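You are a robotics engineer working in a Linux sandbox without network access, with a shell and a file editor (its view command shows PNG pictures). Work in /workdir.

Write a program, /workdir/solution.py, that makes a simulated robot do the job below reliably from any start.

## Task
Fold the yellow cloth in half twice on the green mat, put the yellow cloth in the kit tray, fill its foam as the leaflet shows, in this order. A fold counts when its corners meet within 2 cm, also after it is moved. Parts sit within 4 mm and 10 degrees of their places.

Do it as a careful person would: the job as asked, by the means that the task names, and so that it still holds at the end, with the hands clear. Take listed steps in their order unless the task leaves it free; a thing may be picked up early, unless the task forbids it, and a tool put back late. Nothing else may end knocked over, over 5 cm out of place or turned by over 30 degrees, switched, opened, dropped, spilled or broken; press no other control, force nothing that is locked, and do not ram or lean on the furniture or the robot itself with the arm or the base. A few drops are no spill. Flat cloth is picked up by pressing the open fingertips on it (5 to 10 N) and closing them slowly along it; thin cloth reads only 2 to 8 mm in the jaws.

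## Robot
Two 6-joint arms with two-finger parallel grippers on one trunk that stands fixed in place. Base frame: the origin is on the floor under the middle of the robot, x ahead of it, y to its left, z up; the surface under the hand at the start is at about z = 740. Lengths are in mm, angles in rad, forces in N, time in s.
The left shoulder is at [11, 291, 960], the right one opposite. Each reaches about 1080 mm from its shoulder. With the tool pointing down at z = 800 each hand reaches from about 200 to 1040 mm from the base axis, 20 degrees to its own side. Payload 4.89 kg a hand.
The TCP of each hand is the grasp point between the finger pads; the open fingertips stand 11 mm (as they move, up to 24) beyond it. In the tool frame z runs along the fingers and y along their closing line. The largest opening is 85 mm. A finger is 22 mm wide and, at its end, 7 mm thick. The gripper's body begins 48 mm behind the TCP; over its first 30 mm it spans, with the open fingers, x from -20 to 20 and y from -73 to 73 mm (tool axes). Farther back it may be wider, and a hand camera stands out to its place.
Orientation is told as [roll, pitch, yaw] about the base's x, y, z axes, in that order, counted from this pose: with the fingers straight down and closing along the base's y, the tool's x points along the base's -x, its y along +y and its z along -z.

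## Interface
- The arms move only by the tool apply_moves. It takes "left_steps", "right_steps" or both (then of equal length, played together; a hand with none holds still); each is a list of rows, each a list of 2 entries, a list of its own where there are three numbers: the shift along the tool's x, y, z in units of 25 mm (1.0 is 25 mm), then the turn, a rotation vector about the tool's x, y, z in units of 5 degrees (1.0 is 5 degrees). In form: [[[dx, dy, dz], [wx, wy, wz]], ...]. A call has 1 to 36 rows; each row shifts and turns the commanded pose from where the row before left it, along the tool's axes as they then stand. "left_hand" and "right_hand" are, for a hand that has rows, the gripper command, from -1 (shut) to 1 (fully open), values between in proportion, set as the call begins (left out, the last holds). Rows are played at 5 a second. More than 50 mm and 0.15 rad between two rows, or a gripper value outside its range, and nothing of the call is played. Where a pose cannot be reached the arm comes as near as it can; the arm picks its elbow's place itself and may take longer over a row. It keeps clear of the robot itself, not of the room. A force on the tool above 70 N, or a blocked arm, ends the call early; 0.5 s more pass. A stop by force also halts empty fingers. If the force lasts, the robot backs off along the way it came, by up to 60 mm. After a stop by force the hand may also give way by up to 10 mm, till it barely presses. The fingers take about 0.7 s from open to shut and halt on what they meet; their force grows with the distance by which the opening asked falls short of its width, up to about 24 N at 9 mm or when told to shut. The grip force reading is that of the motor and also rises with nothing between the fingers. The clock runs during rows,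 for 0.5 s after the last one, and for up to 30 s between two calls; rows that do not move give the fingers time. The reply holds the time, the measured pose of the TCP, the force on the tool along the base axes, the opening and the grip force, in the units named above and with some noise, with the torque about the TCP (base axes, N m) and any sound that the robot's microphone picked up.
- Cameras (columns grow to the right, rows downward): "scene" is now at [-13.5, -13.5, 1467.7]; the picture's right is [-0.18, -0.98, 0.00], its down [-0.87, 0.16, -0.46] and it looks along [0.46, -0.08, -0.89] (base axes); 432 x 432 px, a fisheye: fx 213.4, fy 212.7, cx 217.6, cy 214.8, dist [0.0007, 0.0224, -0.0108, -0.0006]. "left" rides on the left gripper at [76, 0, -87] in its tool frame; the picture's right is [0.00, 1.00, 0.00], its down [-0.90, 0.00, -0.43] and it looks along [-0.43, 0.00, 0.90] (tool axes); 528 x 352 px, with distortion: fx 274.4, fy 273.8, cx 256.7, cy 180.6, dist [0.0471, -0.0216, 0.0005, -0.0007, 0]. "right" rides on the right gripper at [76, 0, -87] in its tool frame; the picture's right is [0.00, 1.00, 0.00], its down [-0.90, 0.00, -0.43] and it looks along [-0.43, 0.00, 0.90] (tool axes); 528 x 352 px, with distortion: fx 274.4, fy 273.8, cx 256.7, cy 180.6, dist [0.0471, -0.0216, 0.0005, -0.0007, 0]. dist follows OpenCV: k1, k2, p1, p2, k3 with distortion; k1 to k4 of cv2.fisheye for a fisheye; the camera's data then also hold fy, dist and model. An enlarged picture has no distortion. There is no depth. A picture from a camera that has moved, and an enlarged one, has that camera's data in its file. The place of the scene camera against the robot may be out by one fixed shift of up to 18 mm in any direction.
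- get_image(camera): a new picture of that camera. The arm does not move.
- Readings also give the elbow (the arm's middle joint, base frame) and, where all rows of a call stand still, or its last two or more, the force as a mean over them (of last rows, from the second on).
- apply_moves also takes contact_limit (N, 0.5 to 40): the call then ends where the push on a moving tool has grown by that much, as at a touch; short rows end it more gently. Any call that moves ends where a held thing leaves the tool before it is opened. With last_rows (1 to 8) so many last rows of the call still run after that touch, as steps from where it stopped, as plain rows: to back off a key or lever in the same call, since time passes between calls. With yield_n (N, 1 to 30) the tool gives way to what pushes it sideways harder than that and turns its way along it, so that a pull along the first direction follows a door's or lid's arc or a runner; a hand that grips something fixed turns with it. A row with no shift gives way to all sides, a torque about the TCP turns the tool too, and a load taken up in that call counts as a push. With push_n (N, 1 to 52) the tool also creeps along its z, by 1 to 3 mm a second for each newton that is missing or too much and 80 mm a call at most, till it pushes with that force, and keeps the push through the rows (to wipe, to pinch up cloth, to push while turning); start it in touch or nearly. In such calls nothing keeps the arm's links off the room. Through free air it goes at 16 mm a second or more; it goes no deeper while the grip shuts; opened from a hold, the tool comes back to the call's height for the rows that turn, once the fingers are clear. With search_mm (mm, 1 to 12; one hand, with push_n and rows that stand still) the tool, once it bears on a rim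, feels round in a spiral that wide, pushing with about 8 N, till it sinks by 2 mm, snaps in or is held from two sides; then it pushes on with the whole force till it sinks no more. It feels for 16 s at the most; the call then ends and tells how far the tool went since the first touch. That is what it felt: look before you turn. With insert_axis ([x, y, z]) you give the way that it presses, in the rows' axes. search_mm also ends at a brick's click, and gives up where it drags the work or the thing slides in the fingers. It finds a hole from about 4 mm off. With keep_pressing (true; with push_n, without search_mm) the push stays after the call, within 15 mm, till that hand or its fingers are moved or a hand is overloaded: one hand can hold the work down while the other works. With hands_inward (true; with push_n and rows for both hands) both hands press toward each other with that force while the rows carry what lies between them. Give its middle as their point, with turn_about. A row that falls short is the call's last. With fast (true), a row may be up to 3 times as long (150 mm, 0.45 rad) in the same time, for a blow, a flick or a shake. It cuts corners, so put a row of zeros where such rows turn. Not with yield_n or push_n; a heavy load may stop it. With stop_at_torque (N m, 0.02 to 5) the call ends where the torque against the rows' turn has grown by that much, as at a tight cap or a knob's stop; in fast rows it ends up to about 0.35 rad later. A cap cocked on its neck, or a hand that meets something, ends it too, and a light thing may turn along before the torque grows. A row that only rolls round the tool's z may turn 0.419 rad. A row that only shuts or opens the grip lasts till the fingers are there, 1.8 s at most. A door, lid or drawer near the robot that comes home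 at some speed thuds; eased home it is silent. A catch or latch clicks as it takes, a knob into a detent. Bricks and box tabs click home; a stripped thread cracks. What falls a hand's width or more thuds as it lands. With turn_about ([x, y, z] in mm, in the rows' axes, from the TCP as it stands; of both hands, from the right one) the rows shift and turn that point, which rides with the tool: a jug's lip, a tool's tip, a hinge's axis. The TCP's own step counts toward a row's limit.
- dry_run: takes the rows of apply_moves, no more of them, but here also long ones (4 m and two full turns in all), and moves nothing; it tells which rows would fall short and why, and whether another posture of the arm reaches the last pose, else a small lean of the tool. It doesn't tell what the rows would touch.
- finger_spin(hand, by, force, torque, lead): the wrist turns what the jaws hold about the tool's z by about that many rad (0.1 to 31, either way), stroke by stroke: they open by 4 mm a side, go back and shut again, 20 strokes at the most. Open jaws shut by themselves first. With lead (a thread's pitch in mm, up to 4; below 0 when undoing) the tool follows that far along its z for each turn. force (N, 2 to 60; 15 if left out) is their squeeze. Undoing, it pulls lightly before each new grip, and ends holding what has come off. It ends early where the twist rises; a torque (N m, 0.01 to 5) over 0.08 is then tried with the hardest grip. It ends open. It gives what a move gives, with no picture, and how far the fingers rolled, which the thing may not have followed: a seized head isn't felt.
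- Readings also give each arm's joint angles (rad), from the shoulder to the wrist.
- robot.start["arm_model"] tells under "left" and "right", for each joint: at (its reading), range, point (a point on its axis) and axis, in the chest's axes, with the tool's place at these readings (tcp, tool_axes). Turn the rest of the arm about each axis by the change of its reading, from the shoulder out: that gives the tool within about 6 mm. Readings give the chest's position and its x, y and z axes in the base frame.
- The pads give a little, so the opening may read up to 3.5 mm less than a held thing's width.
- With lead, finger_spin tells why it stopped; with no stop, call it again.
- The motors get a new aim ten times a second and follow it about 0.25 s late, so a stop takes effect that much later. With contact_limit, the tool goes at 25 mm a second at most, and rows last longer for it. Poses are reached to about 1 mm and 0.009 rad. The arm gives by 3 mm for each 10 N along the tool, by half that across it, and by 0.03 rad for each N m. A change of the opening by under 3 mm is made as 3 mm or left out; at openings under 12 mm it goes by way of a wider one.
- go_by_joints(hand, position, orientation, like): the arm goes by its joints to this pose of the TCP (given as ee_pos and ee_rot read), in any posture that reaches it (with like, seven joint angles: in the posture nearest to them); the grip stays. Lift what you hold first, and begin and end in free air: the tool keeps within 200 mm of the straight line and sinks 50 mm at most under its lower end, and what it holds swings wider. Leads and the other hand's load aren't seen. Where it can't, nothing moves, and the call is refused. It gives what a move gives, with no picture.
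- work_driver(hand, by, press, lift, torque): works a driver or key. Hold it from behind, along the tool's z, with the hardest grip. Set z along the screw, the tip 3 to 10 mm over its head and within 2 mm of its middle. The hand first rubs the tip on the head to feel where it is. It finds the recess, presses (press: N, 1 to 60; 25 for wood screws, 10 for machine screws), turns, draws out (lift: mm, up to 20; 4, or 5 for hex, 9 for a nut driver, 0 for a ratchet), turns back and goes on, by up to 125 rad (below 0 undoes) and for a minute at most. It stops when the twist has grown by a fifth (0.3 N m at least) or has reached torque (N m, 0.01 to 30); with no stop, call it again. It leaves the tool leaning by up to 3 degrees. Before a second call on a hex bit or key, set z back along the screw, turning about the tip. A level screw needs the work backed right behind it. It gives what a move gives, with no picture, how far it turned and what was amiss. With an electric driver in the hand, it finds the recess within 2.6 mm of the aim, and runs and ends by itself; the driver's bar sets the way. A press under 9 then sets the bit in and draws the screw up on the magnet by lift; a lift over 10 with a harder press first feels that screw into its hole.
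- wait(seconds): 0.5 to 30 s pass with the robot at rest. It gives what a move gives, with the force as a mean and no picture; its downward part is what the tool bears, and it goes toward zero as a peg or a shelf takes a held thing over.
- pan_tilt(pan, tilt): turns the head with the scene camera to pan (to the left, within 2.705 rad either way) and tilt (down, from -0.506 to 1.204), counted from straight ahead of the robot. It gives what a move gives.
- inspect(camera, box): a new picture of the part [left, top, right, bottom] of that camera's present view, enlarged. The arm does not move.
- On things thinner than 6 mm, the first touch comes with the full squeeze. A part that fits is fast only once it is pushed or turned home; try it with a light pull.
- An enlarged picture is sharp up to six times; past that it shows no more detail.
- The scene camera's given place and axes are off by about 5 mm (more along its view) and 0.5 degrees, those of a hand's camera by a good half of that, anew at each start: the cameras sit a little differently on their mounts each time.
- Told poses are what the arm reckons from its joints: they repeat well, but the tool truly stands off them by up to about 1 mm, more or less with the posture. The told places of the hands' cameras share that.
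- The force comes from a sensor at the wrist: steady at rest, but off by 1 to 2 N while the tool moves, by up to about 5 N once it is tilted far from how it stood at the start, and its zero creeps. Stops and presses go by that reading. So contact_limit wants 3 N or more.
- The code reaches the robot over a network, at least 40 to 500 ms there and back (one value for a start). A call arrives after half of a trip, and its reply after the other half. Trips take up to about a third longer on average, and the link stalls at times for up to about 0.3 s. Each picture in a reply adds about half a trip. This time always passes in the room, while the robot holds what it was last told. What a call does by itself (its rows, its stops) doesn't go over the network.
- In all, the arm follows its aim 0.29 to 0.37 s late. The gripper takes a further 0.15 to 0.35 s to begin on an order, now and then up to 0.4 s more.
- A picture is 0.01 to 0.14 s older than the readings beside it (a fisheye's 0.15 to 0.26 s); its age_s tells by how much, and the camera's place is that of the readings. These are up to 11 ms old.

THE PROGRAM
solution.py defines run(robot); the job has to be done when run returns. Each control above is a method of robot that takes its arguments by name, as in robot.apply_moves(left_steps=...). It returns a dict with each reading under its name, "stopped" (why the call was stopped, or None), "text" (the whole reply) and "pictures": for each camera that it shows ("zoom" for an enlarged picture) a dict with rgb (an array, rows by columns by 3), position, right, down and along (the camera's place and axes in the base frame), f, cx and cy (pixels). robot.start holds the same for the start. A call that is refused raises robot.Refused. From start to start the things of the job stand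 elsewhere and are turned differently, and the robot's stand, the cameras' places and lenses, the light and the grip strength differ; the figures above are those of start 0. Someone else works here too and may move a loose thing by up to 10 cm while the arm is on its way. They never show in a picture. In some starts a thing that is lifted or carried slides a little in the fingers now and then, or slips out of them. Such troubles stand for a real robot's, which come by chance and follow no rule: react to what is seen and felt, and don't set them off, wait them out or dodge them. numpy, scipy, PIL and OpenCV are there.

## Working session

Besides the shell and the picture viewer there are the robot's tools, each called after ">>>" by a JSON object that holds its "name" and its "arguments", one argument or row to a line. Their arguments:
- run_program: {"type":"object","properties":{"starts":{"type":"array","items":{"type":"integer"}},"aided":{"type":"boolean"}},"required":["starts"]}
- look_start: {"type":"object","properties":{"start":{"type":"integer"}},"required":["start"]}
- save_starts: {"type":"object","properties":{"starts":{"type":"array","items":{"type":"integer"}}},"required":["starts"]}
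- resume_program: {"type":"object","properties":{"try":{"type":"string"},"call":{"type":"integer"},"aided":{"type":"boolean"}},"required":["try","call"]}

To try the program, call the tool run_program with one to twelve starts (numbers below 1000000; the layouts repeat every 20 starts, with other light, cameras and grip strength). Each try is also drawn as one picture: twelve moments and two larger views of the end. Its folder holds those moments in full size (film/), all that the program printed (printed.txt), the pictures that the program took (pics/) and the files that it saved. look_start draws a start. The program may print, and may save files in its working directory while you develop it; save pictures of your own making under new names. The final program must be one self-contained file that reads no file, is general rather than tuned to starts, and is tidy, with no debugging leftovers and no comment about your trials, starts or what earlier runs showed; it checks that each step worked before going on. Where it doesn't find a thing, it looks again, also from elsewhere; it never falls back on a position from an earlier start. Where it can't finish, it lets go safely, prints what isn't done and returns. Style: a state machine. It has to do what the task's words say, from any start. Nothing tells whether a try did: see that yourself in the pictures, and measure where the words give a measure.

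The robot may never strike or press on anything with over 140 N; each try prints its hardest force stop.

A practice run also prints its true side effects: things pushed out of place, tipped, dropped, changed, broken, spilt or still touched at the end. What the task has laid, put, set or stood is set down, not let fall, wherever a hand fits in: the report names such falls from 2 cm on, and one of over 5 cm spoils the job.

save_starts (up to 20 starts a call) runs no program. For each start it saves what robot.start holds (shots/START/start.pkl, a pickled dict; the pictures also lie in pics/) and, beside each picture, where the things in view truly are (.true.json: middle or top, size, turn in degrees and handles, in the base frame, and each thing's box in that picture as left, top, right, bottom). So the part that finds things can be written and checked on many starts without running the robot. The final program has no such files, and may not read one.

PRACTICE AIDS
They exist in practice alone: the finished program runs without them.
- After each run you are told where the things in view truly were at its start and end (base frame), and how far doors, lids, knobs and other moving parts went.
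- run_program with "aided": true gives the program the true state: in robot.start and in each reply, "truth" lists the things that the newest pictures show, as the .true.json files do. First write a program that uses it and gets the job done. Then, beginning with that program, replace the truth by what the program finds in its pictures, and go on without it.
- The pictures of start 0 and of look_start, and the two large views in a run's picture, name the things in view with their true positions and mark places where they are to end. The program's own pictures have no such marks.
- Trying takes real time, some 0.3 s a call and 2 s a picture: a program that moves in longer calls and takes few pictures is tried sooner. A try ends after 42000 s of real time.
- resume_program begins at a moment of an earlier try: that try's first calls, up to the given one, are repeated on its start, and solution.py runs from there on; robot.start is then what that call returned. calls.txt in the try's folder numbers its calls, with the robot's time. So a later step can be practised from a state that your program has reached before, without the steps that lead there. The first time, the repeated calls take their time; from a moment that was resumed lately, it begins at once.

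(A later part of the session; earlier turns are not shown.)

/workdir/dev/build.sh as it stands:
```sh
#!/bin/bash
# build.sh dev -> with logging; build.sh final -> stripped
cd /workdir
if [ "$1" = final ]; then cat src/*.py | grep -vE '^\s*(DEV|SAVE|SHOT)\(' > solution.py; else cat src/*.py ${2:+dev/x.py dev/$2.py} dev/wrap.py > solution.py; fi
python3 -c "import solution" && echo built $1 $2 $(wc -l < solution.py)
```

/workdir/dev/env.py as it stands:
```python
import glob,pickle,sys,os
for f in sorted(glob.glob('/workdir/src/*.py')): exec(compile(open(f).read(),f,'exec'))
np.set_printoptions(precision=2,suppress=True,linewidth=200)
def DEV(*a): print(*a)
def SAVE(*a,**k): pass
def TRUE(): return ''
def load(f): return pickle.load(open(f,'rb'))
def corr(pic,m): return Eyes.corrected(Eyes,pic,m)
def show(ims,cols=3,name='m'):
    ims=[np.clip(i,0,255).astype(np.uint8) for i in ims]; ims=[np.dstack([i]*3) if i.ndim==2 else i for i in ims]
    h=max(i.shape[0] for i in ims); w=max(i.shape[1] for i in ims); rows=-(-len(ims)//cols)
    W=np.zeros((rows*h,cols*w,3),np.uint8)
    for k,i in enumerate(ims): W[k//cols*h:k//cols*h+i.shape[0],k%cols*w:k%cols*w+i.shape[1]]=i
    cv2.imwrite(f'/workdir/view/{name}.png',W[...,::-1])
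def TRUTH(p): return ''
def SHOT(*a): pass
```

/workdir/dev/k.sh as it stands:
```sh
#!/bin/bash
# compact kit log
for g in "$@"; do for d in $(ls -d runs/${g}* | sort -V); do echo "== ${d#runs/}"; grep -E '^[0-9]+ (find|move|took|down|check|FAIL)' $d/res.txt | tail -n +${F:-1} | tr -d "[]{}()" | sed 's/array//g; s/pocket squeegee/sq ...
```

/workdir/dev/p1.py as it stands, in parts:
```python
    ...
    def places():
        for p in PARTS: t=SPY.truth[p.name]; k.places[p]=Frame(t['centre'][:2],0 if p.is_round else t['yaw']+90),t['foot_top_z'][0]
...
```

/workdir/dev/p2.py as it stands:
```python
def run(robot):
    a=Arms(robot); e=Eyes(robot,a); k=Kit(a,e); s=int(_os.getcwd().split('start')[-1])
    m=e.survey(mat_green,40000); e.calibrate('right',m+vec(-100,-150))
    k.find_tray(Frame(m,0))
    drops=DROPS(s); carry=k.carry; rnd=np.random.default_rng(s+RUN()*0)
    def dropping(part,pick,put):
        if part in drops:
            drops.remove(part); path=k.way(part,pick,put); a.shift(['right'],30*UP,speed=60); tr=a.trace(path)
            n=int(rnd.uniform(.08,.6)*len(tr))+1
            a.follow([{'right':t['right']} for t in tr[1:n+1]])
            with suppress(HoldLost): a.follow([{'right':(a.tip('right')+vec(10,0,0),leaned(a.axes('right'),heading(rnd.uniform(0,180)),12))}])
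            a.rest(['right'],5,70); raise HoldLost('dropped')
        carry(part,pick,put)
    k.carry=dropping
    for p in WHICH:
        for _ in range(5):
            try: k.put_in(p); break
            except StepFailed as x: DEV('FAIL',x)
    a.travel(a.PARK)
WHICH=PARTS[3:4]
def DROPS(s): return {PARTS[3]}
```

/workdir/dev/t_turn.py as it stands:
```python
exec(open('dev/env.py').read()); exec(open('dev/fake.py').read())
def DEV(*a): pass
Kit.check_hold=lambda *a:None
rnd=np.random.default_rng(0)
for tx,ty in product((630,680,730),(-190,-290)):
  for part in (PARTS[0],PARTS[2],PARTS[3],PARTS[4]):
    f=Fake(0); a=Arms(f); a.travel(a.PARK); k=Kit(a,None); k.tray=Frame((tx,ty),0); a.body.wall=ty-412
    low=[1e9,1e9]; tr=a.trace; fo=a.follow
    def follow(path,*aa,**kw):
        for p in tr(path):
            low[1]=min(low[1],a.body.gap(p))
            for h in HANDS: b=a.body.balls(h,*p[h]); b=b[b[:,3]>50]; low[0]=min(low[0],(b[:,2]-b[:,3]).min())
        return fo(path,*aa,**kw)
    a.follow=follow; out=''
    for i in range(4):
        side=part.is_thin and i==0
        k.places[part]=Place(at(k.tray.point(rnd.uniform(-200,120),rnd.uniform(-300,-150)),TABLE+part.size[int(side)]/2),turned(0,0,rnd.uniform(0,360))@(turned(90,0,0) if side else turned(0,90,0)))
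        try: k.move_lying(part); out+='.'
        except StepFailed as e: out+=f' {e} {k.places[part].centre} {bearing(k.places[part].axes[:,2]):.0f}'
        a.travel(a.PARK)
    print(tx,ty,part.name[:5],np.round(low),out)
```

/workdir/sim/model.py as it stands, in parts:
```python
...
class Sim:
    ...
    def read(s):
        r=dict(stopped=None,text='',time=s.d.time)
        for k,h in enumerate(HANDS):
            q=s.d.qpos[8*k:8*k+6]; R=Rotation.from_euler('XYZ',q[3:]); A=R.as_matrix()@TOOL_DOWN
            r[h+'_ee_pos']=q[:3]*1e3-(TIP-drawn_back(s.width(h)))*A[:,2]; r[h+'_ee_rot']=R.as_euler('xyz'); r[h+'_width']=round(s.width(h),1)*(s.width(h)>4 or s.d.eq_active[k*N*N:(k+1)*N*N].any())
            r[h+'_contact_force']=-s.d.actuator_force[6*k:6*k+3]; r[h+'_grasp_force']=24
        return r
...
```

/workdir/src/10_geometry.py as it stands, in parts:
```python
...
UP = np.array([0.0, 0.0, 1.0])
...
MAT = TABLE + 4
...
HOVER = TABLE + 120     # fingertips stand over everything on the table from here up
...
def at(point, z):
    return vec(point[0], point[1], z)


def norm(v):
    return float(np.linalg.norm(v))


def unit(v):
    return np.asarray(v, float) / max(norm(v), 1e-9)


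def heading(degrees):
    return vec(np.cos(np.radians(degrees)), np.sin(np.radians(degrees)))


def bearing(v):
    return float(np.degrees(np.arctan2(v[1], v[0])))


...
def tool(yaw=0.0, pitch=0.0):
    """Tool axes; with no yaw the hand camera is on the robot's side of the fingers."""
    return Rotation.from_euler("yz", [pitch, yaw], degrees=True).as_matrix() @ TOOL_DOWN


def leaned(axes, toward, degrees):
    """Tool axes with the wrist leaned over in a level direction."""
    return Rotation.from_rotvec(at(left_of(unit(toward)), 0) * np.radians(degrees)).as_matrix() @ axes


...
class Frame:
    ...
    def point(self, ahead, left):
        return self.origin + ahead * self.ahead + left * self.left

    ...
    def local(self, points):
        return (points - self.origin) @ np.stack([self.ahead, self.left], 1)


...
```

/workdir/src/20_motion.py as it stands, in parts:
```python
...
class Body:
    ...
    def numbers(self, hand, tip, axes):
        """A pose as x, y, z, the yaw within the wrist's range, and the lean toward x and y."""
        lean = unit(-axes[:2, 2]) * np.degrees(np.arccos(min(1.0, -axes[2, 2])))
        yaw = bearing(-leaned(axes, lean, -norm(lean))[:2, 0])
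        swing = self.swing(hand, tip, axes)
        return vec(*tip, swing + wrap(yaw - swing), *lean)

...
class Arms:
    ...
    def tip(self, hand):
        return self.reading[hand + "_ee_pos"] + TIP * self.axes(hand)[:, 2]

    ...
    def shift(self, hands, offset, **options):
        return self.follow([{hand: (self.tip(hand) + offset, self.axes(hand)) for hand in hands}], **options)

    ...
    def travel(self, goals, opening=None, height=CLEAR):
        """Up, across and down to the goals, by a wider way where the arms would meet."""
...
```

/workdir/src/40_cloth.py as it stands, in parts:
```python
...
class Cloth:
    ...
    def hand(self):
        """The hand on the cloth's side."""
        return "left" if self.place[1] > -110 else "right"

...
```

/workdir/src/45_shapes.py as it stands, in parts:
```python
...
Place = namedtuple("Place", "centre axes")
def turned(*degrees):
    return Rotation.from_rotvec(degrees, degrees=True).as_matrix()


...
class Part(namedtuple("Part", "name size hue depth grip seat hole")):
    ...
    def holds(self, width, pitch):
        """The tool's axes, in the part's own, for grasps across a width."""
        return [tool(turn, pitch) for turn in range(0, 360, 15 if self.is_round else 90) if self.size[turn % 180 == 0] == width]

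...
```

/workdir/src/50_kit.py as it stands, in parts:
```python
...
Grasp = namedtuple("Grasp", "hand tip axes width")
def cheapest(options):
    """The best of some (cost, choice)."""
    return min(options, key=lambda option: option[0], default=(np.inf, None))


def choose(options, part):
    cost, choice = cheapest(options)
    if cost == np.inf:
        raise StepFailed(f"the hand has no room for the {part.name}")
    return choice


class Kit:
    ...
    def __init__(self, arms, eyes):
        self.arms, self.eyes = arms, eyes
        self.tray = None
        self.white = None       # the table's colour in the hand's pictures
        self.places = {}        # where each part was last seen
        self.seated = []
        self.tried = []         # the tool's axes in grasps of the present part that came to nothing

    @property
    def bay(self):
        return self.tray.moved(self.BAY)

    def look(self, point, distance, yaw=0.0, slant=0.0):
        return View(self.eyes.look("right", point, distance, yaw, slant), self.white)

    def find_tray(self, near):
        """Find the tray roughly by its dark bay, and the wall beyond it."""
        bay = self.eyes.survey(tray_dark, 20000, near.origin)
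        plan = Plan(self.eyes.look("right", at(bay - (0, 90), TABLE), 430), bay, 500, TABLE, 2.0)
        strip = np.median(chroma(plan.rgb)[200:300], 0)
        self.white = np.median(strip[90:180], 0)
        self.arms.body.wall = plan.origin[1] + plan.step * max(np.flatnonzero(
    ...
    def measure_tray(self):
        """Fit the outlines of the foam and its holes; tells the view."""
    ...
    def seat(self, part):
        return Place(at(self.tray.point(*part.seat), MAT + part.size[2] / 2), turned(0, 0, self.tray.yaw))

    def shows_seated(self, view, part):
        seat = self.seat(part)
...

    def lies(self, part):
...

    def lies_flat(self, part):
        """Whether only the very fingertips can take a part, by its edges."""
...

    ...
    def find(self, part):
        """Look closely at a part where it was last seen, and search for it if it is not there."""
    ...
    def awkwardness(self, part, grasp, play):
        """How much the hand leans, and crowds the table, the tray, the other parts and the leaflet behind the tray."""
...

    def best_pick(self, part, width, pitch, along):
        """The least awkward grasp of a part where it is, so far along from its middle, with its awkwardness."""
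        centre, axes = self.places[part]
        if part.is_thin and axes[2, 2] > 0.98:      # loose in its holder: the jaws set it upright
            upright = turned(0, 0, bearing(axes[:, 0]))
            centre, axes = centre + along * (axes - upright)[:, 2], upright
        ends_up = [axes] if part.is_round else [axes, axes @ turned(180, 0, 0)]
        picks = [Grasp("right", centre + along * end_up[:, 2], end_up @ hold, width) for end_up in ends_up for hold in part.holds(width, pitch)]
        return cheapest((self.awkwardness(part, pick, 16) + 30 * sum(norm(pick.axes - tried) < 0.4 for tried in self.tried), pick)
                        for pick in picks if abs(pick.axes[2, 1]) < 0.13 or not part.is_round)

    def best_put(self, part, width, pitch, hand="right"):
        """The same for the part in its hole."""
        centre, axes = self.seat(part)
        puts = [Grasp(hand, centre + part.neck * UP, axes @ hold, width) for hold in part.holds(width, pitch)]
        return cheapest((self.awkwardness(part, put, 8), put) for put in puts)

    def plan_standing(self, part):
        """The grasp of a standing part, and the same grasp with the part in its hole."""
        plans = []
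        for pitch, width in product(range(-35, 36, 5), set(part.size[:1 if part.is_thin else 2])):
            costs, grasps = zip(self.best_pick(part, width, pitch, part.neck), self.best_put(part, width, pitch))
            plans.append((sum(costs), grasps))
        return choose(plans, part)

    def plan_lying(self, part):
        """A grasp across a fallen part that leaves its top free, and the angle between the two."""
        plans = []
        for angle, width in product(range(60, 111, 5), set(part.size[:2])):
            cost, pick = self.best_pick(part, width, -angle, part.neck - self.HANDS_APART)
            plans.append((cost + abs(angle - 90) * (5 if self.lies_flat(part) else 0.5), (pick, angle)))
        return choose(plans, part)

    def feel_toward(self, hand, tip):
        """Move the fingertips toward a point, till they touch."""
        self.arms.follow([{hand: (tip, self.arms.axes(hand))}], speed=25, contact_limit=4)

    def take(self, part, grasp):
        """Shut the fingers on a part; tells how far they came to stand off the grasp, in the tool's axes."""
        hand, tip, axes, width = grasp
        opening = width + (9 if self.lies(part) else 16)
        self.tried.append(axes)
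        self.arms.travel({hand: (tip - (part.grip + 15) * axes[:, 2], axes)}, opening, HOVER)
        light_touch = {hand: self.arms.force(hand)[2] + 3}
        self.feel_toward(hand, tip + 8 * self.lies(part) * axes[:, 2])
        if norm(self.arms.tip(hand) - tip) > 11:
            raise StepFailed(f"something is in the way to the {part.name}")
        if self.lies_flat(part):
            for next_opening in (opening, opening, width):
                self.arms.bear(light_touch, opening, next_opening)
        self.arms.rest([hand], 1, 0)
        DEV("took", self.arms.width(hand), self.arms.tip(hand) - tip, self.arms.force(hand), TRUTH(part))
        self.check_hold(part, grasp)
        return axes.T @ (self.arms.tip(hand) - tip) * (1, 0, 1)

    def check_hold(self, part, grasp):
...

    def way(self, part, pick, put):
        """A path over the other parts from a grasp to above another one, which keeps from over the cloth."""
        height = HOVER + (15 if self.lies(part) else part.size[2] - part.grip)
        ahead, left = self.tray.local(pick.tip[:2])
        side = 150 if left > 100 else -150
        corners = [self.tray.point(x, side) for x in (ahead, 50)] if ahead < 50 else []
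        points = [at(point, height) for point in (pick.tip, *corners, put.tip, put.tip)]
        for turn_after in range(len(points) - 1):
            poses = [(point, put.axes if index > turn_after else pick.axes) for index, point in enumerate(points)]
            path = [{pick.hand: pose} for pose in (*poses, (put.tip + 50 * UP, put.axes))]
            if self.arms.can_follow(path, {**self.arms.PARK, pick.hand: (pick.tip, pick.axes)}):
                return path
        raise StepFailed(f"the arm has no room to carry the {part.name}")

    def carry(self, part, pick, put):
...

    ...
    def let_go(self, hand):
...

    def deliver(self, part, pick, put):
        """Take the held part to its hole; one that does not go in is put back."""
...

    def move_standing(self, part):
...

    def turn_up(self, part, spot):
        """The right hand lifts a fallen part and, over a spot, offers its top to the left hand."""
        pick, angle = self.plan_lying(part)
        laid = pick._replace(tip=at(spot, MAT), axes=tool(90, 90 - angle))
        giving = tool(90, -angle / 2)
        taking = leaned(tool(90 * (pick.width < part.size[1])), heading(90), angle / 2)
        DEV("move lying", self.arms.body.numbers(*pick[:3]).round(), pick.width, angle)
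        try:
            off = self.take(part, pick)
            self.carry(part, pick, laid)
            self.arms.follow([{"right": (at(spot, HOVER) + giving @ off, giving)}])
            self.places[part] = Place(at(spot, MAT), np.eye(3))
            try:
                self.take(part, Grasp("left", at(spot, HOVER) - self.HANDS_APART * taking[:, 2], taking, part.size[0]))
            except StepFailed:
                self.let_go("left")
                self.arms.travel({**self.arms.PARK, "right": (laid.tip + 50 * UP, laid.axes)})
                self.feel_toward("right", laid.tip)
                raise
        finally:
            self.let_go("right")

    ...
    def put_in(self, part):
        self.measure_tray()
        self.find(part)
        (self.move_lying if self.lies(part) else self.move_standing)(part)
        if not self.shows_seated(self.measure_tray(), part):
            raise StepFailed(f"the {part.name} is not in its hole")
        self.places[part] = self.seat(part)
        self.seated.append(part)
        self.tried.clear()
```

```bash
cd /workdir; python3 - <<'E'
p='src/50_kit.py'; s=open(p).read()
s=s.replace('''def best_put(self, part, width, pitch, hand="right"):''','''def best_put(self, part, width, pitch):''').replace("puts = [Grasp(hand,",'puts = [Grasp("right",')
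s=s.replace("def best_pick(self, part, width, pitch, along):","def best_pick(self, part, hand, width, pitch, along):").replace('picks = [Grasp("right",','picks = [Grasp(hand,')
s=s.replace("self.best_pick(part, width, pitch, part.neck)",'self.best_pick(part, "right", width, pitch, part.neck)')
s=s.replace('''    def plan_lying(self, part):
        """A grasp across a fallen part that leaves its top free, and the angle between the two."""
        plans = []
        for angle, width in product(range(60, 111, 5), set(part.size[:2])):
            cost, pick = self.best_pick(part, width, -angle, part.neck - self.HANDS_APART)
            plans.append((cost + abs(angle - 90) * (5 if self.lies_flat(part) else 0.5), (pick, angle)))
''','''    def plan_lying(self, part, hand, pitches):
        """A grasp across a fallen part that leaves its top free, and the tool's pitch against the part."""
        plans = []
        for pitch, width in product(pitches, set(part.size[:2])):
            cost, pick = self.best_pick(part, hand, width, pitch, part.neck - self.HANDS_APART)
            plans.append((cost + 5 * self.lies_flat(part) * abs(abs(pitch) - 90), (pick, pitch)))
''')
a=s.index('    def turn_up'); b=s.index('        if not self.shows_seated(self.measure_tray(), part)')
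s=s[:a]+'''    def lay_on_mat(self, part):
        """Bring a fallen part to where both hands reach it."""
        pick, pitch = self.plan_lying(part, "right", [*range(-125, -54, 5), *range(55, 126, 5)])
        put = pick._replace(tip=at(self.aside, MAT), axes=tool(-90, pitch - 90 * np.sign(pitch)))
        DEV("move aside", self.arms.body.numbers(*pick[:3]).round(), pick.width, pitch)
        self.way(part, pick, put)
        try:
            self.take(part, pick)
            self.carry(part, pick, put)
            self.feel_toward("right", put.tip - 6 * UP)
            self.places[part] = self.places[part]._replace(centre=put.tip)
        finally:
            self.let_go("right")

    def turn_up(self, part):
        """The left hand lifts a lying part and offers its top to the right hand."""
        pick, _ = self.plan_lying(part, "left", [-90])
        middle, giving, taking = at(self.aside, HOVER), tool(-90, -45), leaned(tool(), heading(-90), 45)
        try:
            off = self.take(part, pick)
            self.arms.shift(["left"], 40 * UP, speed=60)
            self.arms.follow([{"left": (middle + giving @ off, giving)}])
            self.check_hold(part, pick)
            self.places[part] = self.places[part]._replace(axes=np.eye(3))
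            try:
                self.take(part, Grasp("right", middle - self.HANDS_APART * taking[:, 2], taking, part.size[0]))
            except StepFailed:
                self.let_go("right")
                self.arms.travel({**self.arms.PARK, "left": (pick.tip + 40 * UP, pick.axes)})
                self.feel_toward("left", pick.tip - 8 * UP)
                raise
        finally:
            self.let_go("left")

    def move_lying(self, part):
        put = choose([self.best_put(part, part.size[0], 0)], part)
        self.turn_up(part)
        try:
            self.arms.travel({"left": self.arms.PARK["left"]})
            self.deliver(part, put._replace(tip=at(self.aside, put.tip[2])), put)
        finally:
            self.let_go("right")

    def put_in(self, part):
        self.measure_tray()
        self.find(part)
        if self.lies(part):
            self.lay_on_mat(part)
            self.measure_tray()
            self.find(part)
        if self.lies(part):
            self.move_lying(part)
        else:
            self.move_standing(part)
'''+s[b:]
s=s.replace('''    def look(self, point''','''    @property
    def aside(self):
        """A spot on the mat beside the foam."""
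        return self.tray.point(50, 290)

    def look(self, point''',1).replace("if ahead < 50 else","if ahead < 45 else")
open(p,'w').write(s)
p='dev/t_turn.py'; s=open(p).read()
s=s.replace("        try: k.move_lying(part); out+='.'","""        try:
            out+='a'; k.lay_on_mat(part); k.places[part]=Place(at(k.aside,MAT+part.size[0]/2),turned(0,0,rnd.choice([-90,90]))@turned(0,90,0)); out+='b'; a.travel({**a.PARK,'right':(at(k.aside,930),tool(85,-13))}); k.move_lying(part); out+='.'""").replace("{e} ","{str(e)[:22]} ").replace('.centre} ','.centre[:2].round()} ')
open(p,'w').write(s)
E
sed -i 's/self.arms.travel({hand: (tip - (part.grip + 15) \* axes\[:, 2\], axes)}, opening, HOVER)/self.arms.travel({hand: (tip - (part.grip + 15) * axes[:, 2], axes)}, opening, HOVER)/' src/50_kit.py
python3 - <<'E'
p='/workdir/src/50_kit.py'; s=open(p).read()
s=s.replace('''heading(-90), 45)
        try:
''','''heading(-90), 45)
        self.arms.travel(self.arms.PARK)
        try:
''')
open(p,'w').write(s)
E
python3 dev/t_turn.py
```

```text
630 -190 blue  [854.  19.] a the hand has no room f [ 634. -450.] 15ab.ab.ab.
630 -190 green [861.  11.] ab.ab.ab.a the hand has no room f [ 627. -432.] -1
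630 -190 pocke [861.  16.] ab.ab.a the hand has no room f [ 598. -443.] 175ab.
630 -190 felt  [872.  16.] ab.ab.ab.ab.
630 -290 blue  [861.  18.] ab.ab.ab.ab.
630 -290 green [866.  29.] ab.ab.ab.ab.
630 -290 pocke [867.  13.] ab.ab.ab.ab.
630 -290 felt  [866.  11.] ab.ab.ab.ab.
680 -190 blue  [871.  14.] ab.ab.a the arm has no room to [ 749. -480.] 124ab.
680 -190 green [866.  13.] ab.ab.ab.ab.
680 -190 pocke [867.  16.] ab.a the arm has no room to [ 751. -468.] 146a the arm has no room to [ 771. -484.] -64ab.
680 -190 felt  [861.  14.] ab.ab.a the arm has no room to [ 757. -481.] 137ab.
680 -290 blue  [866.  17.] ab.ab.ab.ab.
680 -290 green [872.  40.] ab.ab.ab.a the hand has no room f [ 665. -561.] -171
680 -290 pocke [866.  13.] ab.ab.ab.ab.
680 -290 felt  [854.  11.] a the hand has no room f [ 788. -579.] 180ab.ab.ab.
730 -190 blue  [866.  15.] a the hand has no room f [ 823. -471.] 26ab.ab.a the hand has no room f [ 757. -421.] -177
730 -190 green [871.  24.] a the hand has no room f [ 783. -476.] -152ab.a the hand has no room f [ 846. -463.] -13ab.
730 -190 pocke [856.  15.] ab.ab.a the arm has no room to [ 780. -417.] 152ab.
730 -190 felt  [872.  29.] ab.a the arm has no room to [ 602. -436.] 150a the arm has no room to [ 703. -473.] 147ab.
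730 -290 blue  [861.  14.] ab.ab.ab.ab.
730 -290 green [872.  20.] ab.a the hand has no room f [ 655. -579.] 171ab.ab.
730 -290 pocke [867.  21.] ab.ab.ab.ab.
730 -290 felt  [869.  13.] ab.ab.ab.ab.
```

```bash
cd /workdir && python3 - <<'E'
p='src/50_kit.py'; s=open(p).read()
a=s.index('    def best_pick'); b=s.index('    def feel_toward')
s=s[:a]+'''    def best_pick(self, part, picks):
        """The least awkward of some grasps of a part where it is, with its awkwardness."""
        return cheapest((self.awkwardness(part, pick, 16) + 30 * sum(norm(pick.axes - tried) < 0.4 for tried in self.tried), pick)
                        for pick in picks)

    def best_put(self, part, width, pitch):
        """The same for the part in its hole."""
        centre, axes = self.seat(part)
        puts = [Grasp("right", centre + part.neck * UP, axes @ hold, width) for hold in part.holds(width, pitch)]
        return cheapest((self.awkwardness(part, put, 8), put) for put in puts)

    def plan_standing(self, part):
        """The grasp of a standing part, and the same grasp with the part in its hole."""
        centre, axes = self.places[part]
        neck = centre + part.neck * axes[:, 2]
        if part.is_thin and axes[2, 2] > 0.98:      # loose in its holder: the jaws set it upright
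            axes = turned(0, 0, bearing(axes[:, 0]))
        plans = []
        for pitch, width in product(range(-35, 36, 5), set(part.size[:1 if part.is_thin else 2])):
            picks = [Grasp("right", neck, axes @ hold, width) for hold in part.holds(width, pitch)]
            costs, grasps = zip(self.best_pick(part, picks), self.best_put(part, width, pitch))
            plans.append((sum(costs), grasps))
        return choose(plans, part)

    def plan_lying(self, part):
        """A grasp across a fallen part in which both fingers get down beside it, and the tool's pitch along it."""
        centre, axes = self.places[part]
        on_side = not part.is_round and abs(axes[2, 1]) > 0.7
        width, height = part.size[:2] if on_side else part.size[1::-1]
        across = unit(np.cross(UP, axes[:, 2])) if part.is_round else axes[:, 1 - on_side]
        plans = []
        for pitch, roll, turn in product(range(-35, 36, 5), range(-35, 36, 5), (0, 180)):
            tool_axes = tool(bearing(across) + 90 + turn) @ turned(roll, 0, 0) @ turned(0, pitch, 0)
            slope = np.degrees(np.arcsin(tool_axes[:, 2] @ axes[:, 2])) * np.sign(tool_axes[:, 0] @ axes[:, 2])
            if width * norm(np.cross(tool_axes[:, 1], across)) < max(height, 3):
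                cost, pick = self.best_pick(part, [Grasp("right", centre, tool_axes, width)])
                plans.append((cost + 3 * part.is_thin * abs(slope), (pick, slope)))
        return choose(plans, part)

'''+s[b:]
s=s.replace('''self.plan_lying(part, "right", [*range(-125, -54, 5), *range(55, 126, 5)])''','self.plan_lying(part)').replace("tool(-90, pitch - 90 * np.sign(pitch))","tool(90 * np.sign(-pick.axes[1, 0]), pitch)")
s=s.replace('''        pick, _ = self.plan_lying(part, "left", [-90])
''','''        centre, axes = self.places[part]
        to_top = axes[:, 2] if part.is_round else -np.sign(axes[1, 2]) * axes[:, 2]
        pick = Grasp("left", centre + (part.neck - self.HANDS_APART) * to_top, tool(bearing(to_top)), part.size[1])
''').replace("point(50, 290)","point(50, 250)")
open(p,'w').write(s)
E
python3 dev/t_turn.py | grep -v ' ab.ab.ab.ab.$'; python3 - <<'E'
exec(open('/workdir/dev/env.py').read())
print(np.allclose(tool(30)@turned(0,20,0),tool(30,20)))
A=tool(30,20); d=at(heading(30),0); print(np.degrees(np.arcsin(A[:,2]@d))*np.sign(A[:,0]@d), -A[1,0])
E
```

```text
630 -290 pocke [856.  17.] ab.ab.ab.a the hand has no room f [ 736. -568.] -10
680 -290 pocke [866.  19.] ab.ab.ab.a the hand has no room f [ 788. -579.] 180
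   REACH {'right'} [780.    79.15 883.18] ['let_go:239', 'follow:13', 'follow:168']
   REACH {'right'} [772.68  75.01 898.34] ['travel:219', 'follow:13', 'follow:168']
730 -190 pocke [867.  34.] ab.ab.ab.a the arm has no room to [ 785. -456.] 130
730 -190 felt  [871.  18.] ab.a the arm has no room to [ 660. -490.] -92a the arm has no room to [ 803. -469.] -107ab.
True
20.0 0.4698463103929541
```

```bash
cd /workdir && python3 - <<'E'
p='src/50_kit.py'; s=open(p).read()
s=s.replace('''        ahead, left = self.tray.local(pick.tip[:2])
        side = 150 if left > 100 else -150
        corners = [self.tray.point(x, side) for x in (ahead, 50)] if ahead < 45 else []
        points = [at(point, height) for point in (pick.tip, *corners, put.tip, put.tip)]
''','''        corners = [*self.round_the_bay(pick.tip), *reversed(self.round_the_bay(put.tip))]
        points = [at(point, height) for point in (pick.tip, *corners, put.tip, put.tip)]
''')
s=s.replace('''    def way(self''','''    def round_the_bay(self, point):
        ahead, left = self.tray.local(point[:2])
        return [self.tray.point(x, 150 if left > 100 else -150) for x in (ahead, 50)] if ahead < 50 else []

    def way(self''').replace("point(50, 250)","point(-40, 260)")
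open(p,'w').write(s)
E
sed -i 's/for i in range(4)/for i in range(8)/' dev/t_turn.py; python3 dev/t_turn.py | sed 's/ab\.//g' | grep -v '] $'
```

```text
630 -290 pocke [850.  11.] a the hand has no room f [ 615. -561.] -171
680 -190 pocke [861.  12.] a the hand has no room f [ 605. -479.] 171
730 -190 pocke [866.  12.] a the hand has no room f [ 714. -469.] 5
```

```bash
cd /workdir && sed -i 's/^WHICH=.*/WHICH=PARTS/; s/^def DROPS.*/def DROPS(s): return {PARTS[3],PARTS[(0,1,2,4)[s%4]]}/' dev/p2.py && dev/build.sh dev p2
```

```text
built dev p2 1721
```

>>> {"name": "run_program", "arguments": {
  "starts": [0,1,3,5,6,7,8,10],
  "aided": true
}}

```text
start 0: the program ran to its end; ended at 497 s after 247 calls; force stops 0; side effects: none; picture: runs/157_start0/film.png
truly, at the start (base frame, mm): yellow cloth middle [771.0, 245.0, 759.0], its own corners [[745.0, 285.0, 748.0], [690.0, 237.0, 745.0], [881.0, 188.0, 745.0], [884.0, 318.0, 745.0]], 31% lying open; green mat top [775.0, 180.0, 744.0], turned 90.0 degrees; kit tray top [680.0, -190.0, 744.0], turned -90.0 degrees; blue spray bottle middle [791.0, -335.0, 789.0], turned -42.0 degrees; red primer bottle middle [868.0, -366.0, 774.0], turned -27.0 degrees; green wax tube middle [481.0, -212.0, 780.0], turned 6.0 degrees; pocket squeegee middle [609.0, -345.0, 789.0], turned -90.0 degrees; felt block middle [708.0, -438.0, 770.0], turned 129.0 degrees; kit tray middle [730.0, -190.0, 755.0], turned -90.0 degrees
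truly, at the end (base frame, mm): yellow cloth middle [771.0, 245.0, 759.0], its own corners [[745.0, 285.0, 748.0], [690.0, 237.0, 745.0], [881.0, 188.0, 745.0], [884.0, 318.0, 745.0]], 31% lying open; green mat top [775.0, 180.0, 744.0], turned 90.0 degrees; kit tray top [680.0, -189.0, 744.0], turned -90.0 degrees; blue spray bottle middle [852.0, -128.0, 793.0], turned -78.0 degrees; red primer bottle middle [852.0, -190.0, 778.0], turned 32.0 degrees; green wax tube middle [851.0, -249.0, 784.0], turned 35.0 degrees; pocket squeegee middle [805.0, -140.0, 789.0], turned -90.0 degrees; felt block middle [802.0, -238.0, 774.0], turned -91.0 degrees; kit tray middle [730.0, -189.0, 755.0], turned -90.0 degrees; wax tin middle [530.0, 735.0, 748.0], turned -100.0 degrees; red pack middle [435.0, 745.0, 748.0], turned -87.0 degrees; brush middle [630.0, 745.0, 749.0], turned -96.0 degrees

start 1: the program ran to its end; ended at 818 s after 331 calls; force stops 0; side effects: none; picture: runs/157_start1/film.png
truly, at the start (base frame, mm): yellow cloth middle [739.0, 270.0, 762.0], its own corners [[701.0, 306.0, 745.0], [654.0, 249.0, 745.0], [836.0, 223.0, 745.0], [853.0, 340.0, 745.0]], 34% lying open; green mat top [725.0, 180.0, 744.0], turned 90.0 degrees; kit tray top [630.0, -190.0, 744.0], turned -90.0 degrees; blue spray bottle middle [658.0, -406.0, 789.0], turned -98.0 degrees; red primer bottle middle [781.0, -449.0, 774.0], turned 80.0 degrees; green wax tube middle [827.0, -351.0, 780.0], turned 20.0 degrees; pocket squeegee middle [559.0, -345.0, 789.0], turned -90.0 degrees; felt block middle [478.0, -296.0, 770.0], turned 130.0 degrees; kit tray middle [680.0, -190.0, 755.0], turned -90.0 degrees
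truly, at the end (base frame, mm): yellow cloth middle [739.0, 270.0, 762.0], its own corners [[701.0, 306.0, 745.0], [654.0, 249.0, 745.0], [836.0, 223.0, 745.0], [853.0, 340.0, 745.0]], 34% lying open; green mat top [725.0, 180.0, 744.0], turned 90.0 degrees; kit tray top [630.0, -190.0, 744.0], turned -90.0 degrees; blue spray bottle middle [803.0, -127.0, 793.0], turned -82.0 degrees; red primer bottle middle [802.0, -189.0, 778.0], turned 94.0 degrees; green wax tube middle [802.0, -249.0, 784.0], turned -7.0 degrees; pocket squeegee middle [755.0, -142.0, 789.0], turned -90.0 degrees; felt block middle [753.0, -238.0, 774.0], turned 90.0 degrees; kit tray middle [680.0, -190.0, 755.0], turned -90.0 degrees; wax tin middle [480.0, 735.0, 748.0], turned -100.0 degrees; brush middle [580.0, 745.0, 749.0], turned -96.0 degrees

start 3: the program ran to its end; ended at 484 s after 230 calls; force stops 0; side effects: none; picture: runs/157_start3/film.png
truly, at the start (base frame, mm): yellow cloth middle [759.0, 264.0, 759.0], its own corners [[721.0, 332.0, 761.0], [681.0, 264.0, 745.0], [849.0, 171.0, 746.0], [891.0, 317.0, 745.0]], 32% lying open; green mat top [725.0, 180.0, 744.0], turned 90.0 degrees; kit tray top [630.0, -190.0, 744.0], turned -90.0 degrees; blue spray bottle middle [647.0, -431.0, 789.0], turned -131.0 degrees; red primer bottle middle [664.0, -379.0, 774.0], turned -6.0 degrees; green wax tube middle [808.0, -374.0, 780.0], turned 58.0 degrees; pocket squeegee middle [559.0, -345.0, 789.0], turned -90.0 degrees; felt block middle [470.0, -422.0, 770.0], turned -134.0 degrees; kit tray middle [680.0, -190.0, 755.0], turned -90.0 degrees
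truly, at the end (base frame, mm): yellow cloth middle [759.0, 264.0, 759.0], its own corners [[721.0, 332.0, 761.0], [681.0, 264.0, 745.0], [849.0, 171.0, 746.0], [891.0, 317.0, 745.0]], 32% lying open; green mat top [725.0, 180.0, 744.0], turned 90.0 degrees; kit tray top [630.0, -190.0, 744.0], turned -90.0 degrees; blue spray bottle middle [802.0, -129.0, 793.0], turned 165.0 degrees; red primer bottle middle [802.0, -192.0, 778.0], turned -67.0 degrees; green wax tube middle [802.0, -251.0, 784.0], turned 88.0 degrees; pocket squeegee middle [750.0, -142.0, 789.0], turned 90.0 degrees; felt block middle [752.0, -239.0, 774.0], turned -89.0 degrees; kit tray middle [680.0, -190.0, 755.0], turned -90.0 degrees; wax tin middle [480.0, 735.0, 748.0], turned -100.0 degrees; brush middle [580.0, 745.0, 749.0], turned -96.0 degrees

start 5: the program ran to its end; ended at 638 s after 323 calls; force stops 0; side effects: none; picture: runs/157_start5/film.png
truly, at the start (base frame, mm): yellow cloth middle [641.0, 194.0, 760.0], its own corners [[595.0, 226.0, 758.0], [568.0, 159.0, 745.0], [759.0, 144.0, 745.0], [742.0, 298.0, 747.0]], 32% lying open; green mat top [675.0, 180.0, 744.0], turned 90.0 degrees; kit tray top [580.0, -190.0, 744.0], turned -90.0 degrees; blue spray bottle middle [681.0, -410.0, 789.0], turned -118.0 degrees; red primer bottle middle [617.0, -355.0, 774.0], turned 105.0 degrees; green wax tube middle [765.0, -371.0, 780.0], turned 141.0 degrees; pocket squeegee middle [509.0, -345.0, 789.0], turned -90.0 degrees; felt block middle [578.0, -460.0, 770.0], turned -22.0 degrees; kit tray middle [630.0, -190.0, 755.0], turned -90.0 degrees
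truly, at the end (base frame, mm): yellow cloth middle [641.0, 194.0, 760.0], its own corners [[595.0, 226.0, 758.0], [568.0, 159.0, 745.0], [759.0, 144.0, 745.0], [742.0, 298.0, 747.0]], 32% lying open; green mat top [675.0, 180.0, 744.0], turned 90.0 degrees; kit tray top [580.0, -190.0, 744.0], turned -90.0 degrees; blue spray bottle middle [753.0, -127.0, 793.0], turned -148.0 degrees; red primer bottle middle [751.0, -189.0, 778.0], turned -87.0 degrees; green wax tube middle [753.0, -250.0, 784.0], turned 111.0 degrees; pocket squeegee middle [633.0, -490.0, 741.0], turned -157.0 degrees; felt block middle [703.0, -239.0, 774.0], turned -90.0 degrees; kit tray middle [630.0, -190.0, 755.0], turned -90.0 degrees; cleaning kit leaflet middle [919.0, -301.0, 873.0], turned -91.0 degrees; brush middle [530.0, 745.0, 749.0], turned -96.0 degrees; wax tin middle [430.0, 735.0, 748.0], turned -100.0 degrees

start 6: the program ran to its end; ended at 575 s after 255 calls; force stops 0; side effects: none; picture: runs/157_start6/film.png
truly, at the start (base frame, mm): yellow cloth middle [854.0, 152.0, 758.0], its own corners [[821.0, 198.0, 749.0], [773.0, 145.0, 745.0], [957.0, 91.0, 745.0], [954.0, 240.0, 747.0]], 35% lying open; green mat top [775.0, 80.0, 744.0], turned 90.0 degrees; kit tray top [680.0, -290.0, 744.0], turned -90.0 degrees; blue spray bottle middle [806.0, -470.0, 789.0], turned -100.0 degrees; red primer bottle middle [874.0, -468.0, 774.0], turned 58.0 degrees; green wax tube middle [722.0, -473.0, 780.0], turned -132.0 degrees; pocket squeegee middle [609.0, -445.0, 789.0], turned -90.0 degrees; felt block middle [862.0, -530.0, 770.0], turned -168.0 degrees; kit tray middle [730.0, -290.0, 755.0], turned -90.0 degrees
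truly, at the end (base frame, mm): yellow cloth middle [854.0, 152.0, 758.0], its own corners [[821.0, 198.0, 749.0], [773.0, 145.0, 745.0], [957.0, 91.0, 745.0], [954.0, 240.0, 747.0]], 35% lying open; green mat top [775.0, 80.0, 744.0], turned 90.0 degrees; kit tray top [680.0, -289.0, 744.0], turned -90.0 degrees; blue spray bottle middle [852.0, -227.0, 793.0], turned -100.0 degrees; green wax tube middle [853.0, -349.0, 784.0], turned -177.0 degrees; pocket squeegee middle [800.0, -240.0, 789.0], turned 90.0 degrees; felt block middle [803.0, -338.0, 774.0], turned -90.0 degrees; wax tin middle [530.0, 635.0, 748.0], turned -100.0 degrees; kit tray middle [730.0, -289.0, 755.0], turned -90.0 degrees; red pack middle [435.0, 645.0, 748.0], turned -87.0 degrees; brush middle [630.0, 645.0, 749.0], turned -96.0 degrees; mailer right inner wall middle [490.0, 746.0, 741.0], turned to 0.0 degrees (shut 90.0, open 0.0)
truly, parts that move: mailer right inner wall turns from 90 (shut) to 0 (open) degrees: 0 at the start, 0 to 0 on the way, 0 at the end

start 7: the program ran to its end; ended at 731 s after 354 calls; force stops 0; side effects: none; picture: runs/157_start7/film.png
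truly, at the start (base frame, mm): yellow cloth middle [765.0, 146.0, 757.0], its own corners [[730.0, 194.0, 753.0], [685.0, 139.0, 745.0], [878.0, 97.0, 745.0], [870.0, 256.0, 746.0]], 40% lying open; green mat top [775.0, 130.0, 744.0], turned 90.0 degrees; kit tray top [680.0, -240.0, 744.0], turned -90.0 degrees; blue spray bottle middle [670.0, -499.0, 789.0], turned -94.0 degrees; red primer bottle middle [824.0, -427.0, 774.0], turned 78.0 degrees; green wax tube middle [504.0, -442.0, 780.0], turned 160.0 degrees; pocket squeegee middle [609.0, -395.0, 789.0], turned -90.0 degrees; felt block middle [756.0, -433.0, 770.0], turned 24.0 degrees; kit tray middle [730.0, -240.0, 755.0], turned -90.0 degrees
truly, at the end (base frame, mm): yellow cloth middle [765.0, 146.0, 757.0], its own corners [[730.0, 194.0, 753.0], [685.0, 139.0, 745.0], [878.0, 97.0, 745.0], [870.0, 256.0, 746.0]], 40% lying open; green mat top [775.0, 130.0, 744.0], turned 90.0 degrees; kit tray top [686.0, -265.0, 744.0], turned -93.0 degrees; blue spray bottle middle [862.0, -212.0, 793.0], turned -173.0 degrees; green wax tube middle [855.0, -334.0, 784.0], turned 128.0 degrees; pocket squeegee middle [772.0, -399.0, 741.0], turned -93.0 degrees; felt block middle [805.0, -320.0, 774.0], turned -92.0 degrees; kit tray middle [736.0, -267.0, 755.0], turned -93.0 degrees; wax tin middle [530.0, 685.0, 748.0], turned -100.0 degrees; red pack middle [435.0, 695.0, 748.0], turned -87.0 degrees; brush middle [630.0, 695.0, 749.0], turned -96.0 degrees

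start 8: the program ran to its end; ended at 600 s after 288 calls; force stops 0; side effects: none; picture: runs/157_start8/film.png
truly, at the start (base frame, mm): yellow cloth middle [698.0, 249.0, 759.0], its own corners [[672.0, 286.0, 745.0], [611.0, 240.0, 745.0], [788.0, 169.0, 745.0], [808.0, 329.0, 745.0]], 37% lying open; green mat top [725.0, 130.0, 744.0], turned 90.0 degrees; kit tray top [630.0, -240.0, 744.0], turned -90.0 degrees; blue spray bottle middle [698.0, -439.0, 789.0], turned -10.0 degrees; red primer bottle middle [774.0, -457.0, 774.0], turned -23.0 degrees; green wax tube middle [704.0, -530.0, 780.0], turned -162.0 degrees; pocket squeegee middle [559.0, -395.0, 789.0], turned -90.0 degrees; felt block middle [633.0, -402.0, 770.0], turned 83.0 degrees
truly, at the end (base frame, mm): yellow cloth middle [698.0, 249.0, 759.0], its own corners [[672.0, 286.0, 745.0], [611.0, 240.0, 745.0], [788.0, 169.0, 745.0], [808.0, 329.0, 745.0]], 37% lying open; green mat top [725.0, 130.0, 744.0], turned 90.0 degrees; kit tray top [630.0, -240.0, 744.0], turned -90.0 degrees; blue spray bottle middle [803.0, -177.0, 793.0], turned -28.0 degrees; red primer bottle middle [803.0, -239.0, 778.0], turned 36.0 degrees; green wax tube middle [804.0, -299.0, 784.0], turned 123.0 degrees; pocket squeegee middle [752.0, -191.0, 789.0], turned 90.0 degrees; felt block middle [753.0, -287.0, 774.0], turned 90.0 degrees; kit tray middle [680.0, -240.0, 755.0], turned -90.0 degrees; wax tin middle [480.0, 685.0, 748.0], turned -100.0 degrees; brush middle [580.0, 695.0, 749.0], turned -96.0 degrees; red pack middle [385.0, 695.0, 748.0], turned -87.0 degrees

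start 10: the program ran to its end; ended at 559 s after 261 calls; force stops 0; side effects: none; picture: runs/157_start10/film.png
truly, at the start (base frame, mm): yellow cloth middle [765.0, 160.0, 759.0], its own corners [[732.0, 224.0, 764.0], [683.0, 152.0, 745.0], [863.0, 86.0, 745.0], [898.0, 235.0, 745.0]], 36% lying open; green mat top [725.0, 130.0, 744.0], turned 90.0 degrees; kit tray top [630.0, -240.0, 744.0], turned -90.0 degrees; blue spray bottle middle [762.0, -516.0, 789.0], turned 160.0 degrees; red primer bottle middle [791.0, -411.0, 774.0], turned -31.0 degrees; green wax tube middle [669.0, -463.0, 780.0], turned -139.0 degrees; pocket squeegee middle [559.0, -395.0, 789.0], turned -90.0 degrees; felt block middle [852.0, -409.0, 770.0], turned 109.0 degrees; kit tray middle [680.0, -240.0, 755.0], turned -90.0 degrees
truly, at the end (base frame, mm): yellow cloth middle [765.0, 160.0, 759.0], its own corners [[732.0, 224.0, 764.0], [683.0, 152.0, 745.0], [863.0, 86.0, 745.0], [898.0, 235.0, 745.0]], 36% lying open; green mat top [725.0, 130.0, 744.0], turned 90.0 degrees; kit tray top [630.0, -240.0, 744.0], turned -90.0 degrees; blue spray bottle middle [802.0, -178.0, 793.0], turned -140.0 degrees; red primer bottle middle [802.0, -239.0, 778.0], turned -92.0 degrees; green wax tube middle [803.0, -300.0, 784.0], turned -130.0 degrees; pocket squeegee middle [493.0, -321.0, 741.0], turned 174.0 degrees; felt block middle [753.0, -288.0, 774.0], turned 91.0 degrees; kit tray middle [680.0, -240.0, 755.0], turned -90.0 degrees; wax tin middle [480.0, 685.0, 748.0], turned -100.0 degrees; brush middle [580.0, 695.0, 749.0], turned -96.0 degrees; red pack middle [385.0, 695.0, 748.0], turned -87.0 degrees
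```

```bash
cd /workdir; grep -c 'move aside' runs/157*/res.txt | tr '\n' ' '; echo; grep -h FAIL runs/157_start{0,1,3,6,8}/res.txt | grep -v dropped | cut -c1-100; for s in 5 7 10; do N=200 dev/k.sh 157_start$s | awk '/==/{print} /find sq/{f=1} /find felt/{f=0} f' | tail -n +1 | sed 2,4d | head -22; done
```

```text
runs/157_start0/res.txt:2 runs/157_start1/res.txt:4 runs/157_start10/res.txt:5 runs/157_start3/res.txt:0 runs/157_start5/res.txt:6 runs/157_start6/res.txt:2 runs/157_start7/res.txt:7 runs/157_start8/res.txt:3 
142 FAIL stopped in row 3 (right hand): the held thing left the tool; the commanded pose is now the 
165 FAIL the pocket squeegee is not in the fingers
226 FAIL the pocket squeegee is not in the fingers
249 FAIL the pocket squeegee is not in the fingers
52 FAIL stopped in row 4 (right hand): the held thing left the tool; the commanded pose is now the m
71 FAIL stopped in row 5 (right hand): the held thing left the tool; the commanded pose is now the m
160 FAIL something is in the way to the pocket squeegee
206 FAIL the pocket squeegee is not in the fingers
== 157_start5
173 FAIL dropped
185 find sq 0.57 512.4 -350. 741.7 -0.29 0.11 0.95 T682 -468 741 -170 90
206 find sq 1.2 681.4 -468.7 740.6 -0.18 0.98 0.01 T682 -468 741 -170 90
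206 move aside 681. -469. 741. -79. 2. 16. 58 -15.7
212 took 0.0 1. -0.3 3.8 1.8 1.4 10.5 T656 -477 741 -164 90
214 FAIL the sq is not in the fingers
226 find sq 1.2 654.4 -477.6 740.4 -0.28 0.96 0.01 T655 -477 741 -164 90
226 move aside 654. -478. 740. 106. -6. 19. 58 20.7
230 FAIL something is in the way to the sq
242 find sq 1.2 654.7 -477.6 740.3 -0.28 0.96 0.02 T655 -477 741 -164 90
242 move aside 655. -478. 740. -73. -1. 21. 58 -21.4
248 took 0.0 -0.1 3.5 10.4 0.4 -0.7 0.8 T655 -477 741 -164 90
250 FAIL the sq is not in the fingers
262 find sq 1.2 654.5 -477.3 740.1 -0.28 0.96 0.02 T655 -477 741 -164 90
262 move aside 655. -477. 740. 107. -1. 21. 58 21.2
268 took 0.0 2.1 0.4 4.9 1.9 0.4 9.3 T631 -488 741 -157 90
270 FAIL the sq is not in the fingers
== 157_start7
123 FAIL dropped
135 find sq 0.53 611.2 -403.5 756.7 0.01 0.99 -0.1 T769 -407 768 -71 90
156 find sq 0.98 767.7 -406.4 768.3 -0.95 -0.33 0.01 T769 -407 768 -71 90
156 move aside 768. -406. 768. 19. -6. 19. 2 -0.3275503987541461
159 took 0.0 0.3 -1.9 -8. -0.5 0.2 -1.7 T767 -400 741 -71 90
161 FAIL the sq is not in the fingers
173 find sq 1.1 766.6 -399.9 739.7 0.94 0.34 -0.03 T767 -400 741 -71 90
173 move aside 767. -400. 740. 20. -0. -0. 58 -1.7
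179 took 0.0 -0.7 -0.4 11.4 -0.1 -0.4 -0.4 T767 -400 741 -71 90
181 FAIL the sq is not in the fingers
193 find sq 1.1 766.4 -399.9 740.7 0.94 0.34 -0.03 T767 -400 741 -71 90
193 move aside 766. -400. 741. -160. -0. -0. 58 1.9
200 took 0.0 0.8 -0.2 16.2 -0.9 -0.1 12.7 T757 -367 741 -90 90
202 FAIL the sq is not in the fingers
214 find sq 0.96 756.6 -366. 741.4 -1.0 -0.01 0.02 T757 -367 741 -90 90
214 move aside 757. -366. 741. 0. -5. -0. 58 -6.3
220 took 3.6 -0.8 0.2 4.1 0. 2.5 -0.4 T761 -398 741 -93 90
222 FAIL the sq is not in the fingers
== 157_start10
173 FAIL dropped
185 find sq 0.81 493. -321.1 739.9 0.1 0.99 -0.03 T493 -321 741 174 90
185 move aside 493. -321. 740. -96. -0. -0. 58 1.8
189 FAIL something is in the way to the sq
201 find sq 1.1 493.5 -321.8 740.7 0.1 0.99 -0.0 T493 -321 741 174 90
201 move aside 494. -322. 741. 84. -0. -0. 58 -0.07763099031679313
205 FAIL something is in the way to the sq
217 find sq 1.1 493.5 -321.8 740.4 0.1 0.99 -0.0 T493 -321 741 174 90
217 move aside 494. -322. 740. -96. -0. -0. 58 0.14247819833182943
221 FAIL something is in the way to the sq
233 find sq 1.1 493.5 -321.9 740.3 0.1 0.99 0.01 T493 -321 741 174 90
233 move aside 493. -322. 740. 84. -0. -0. 58 0.39149100366519507
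237 FAIL something is in the way to the sq
```

```bash
cd /workdir && dev/build.sh dev && python3 dev/t_cloth.py 2>&1 | tail -3
```

```text
built dev 1684
775 180
  place [-125.   45.]
  place [-180.  -75.]
```

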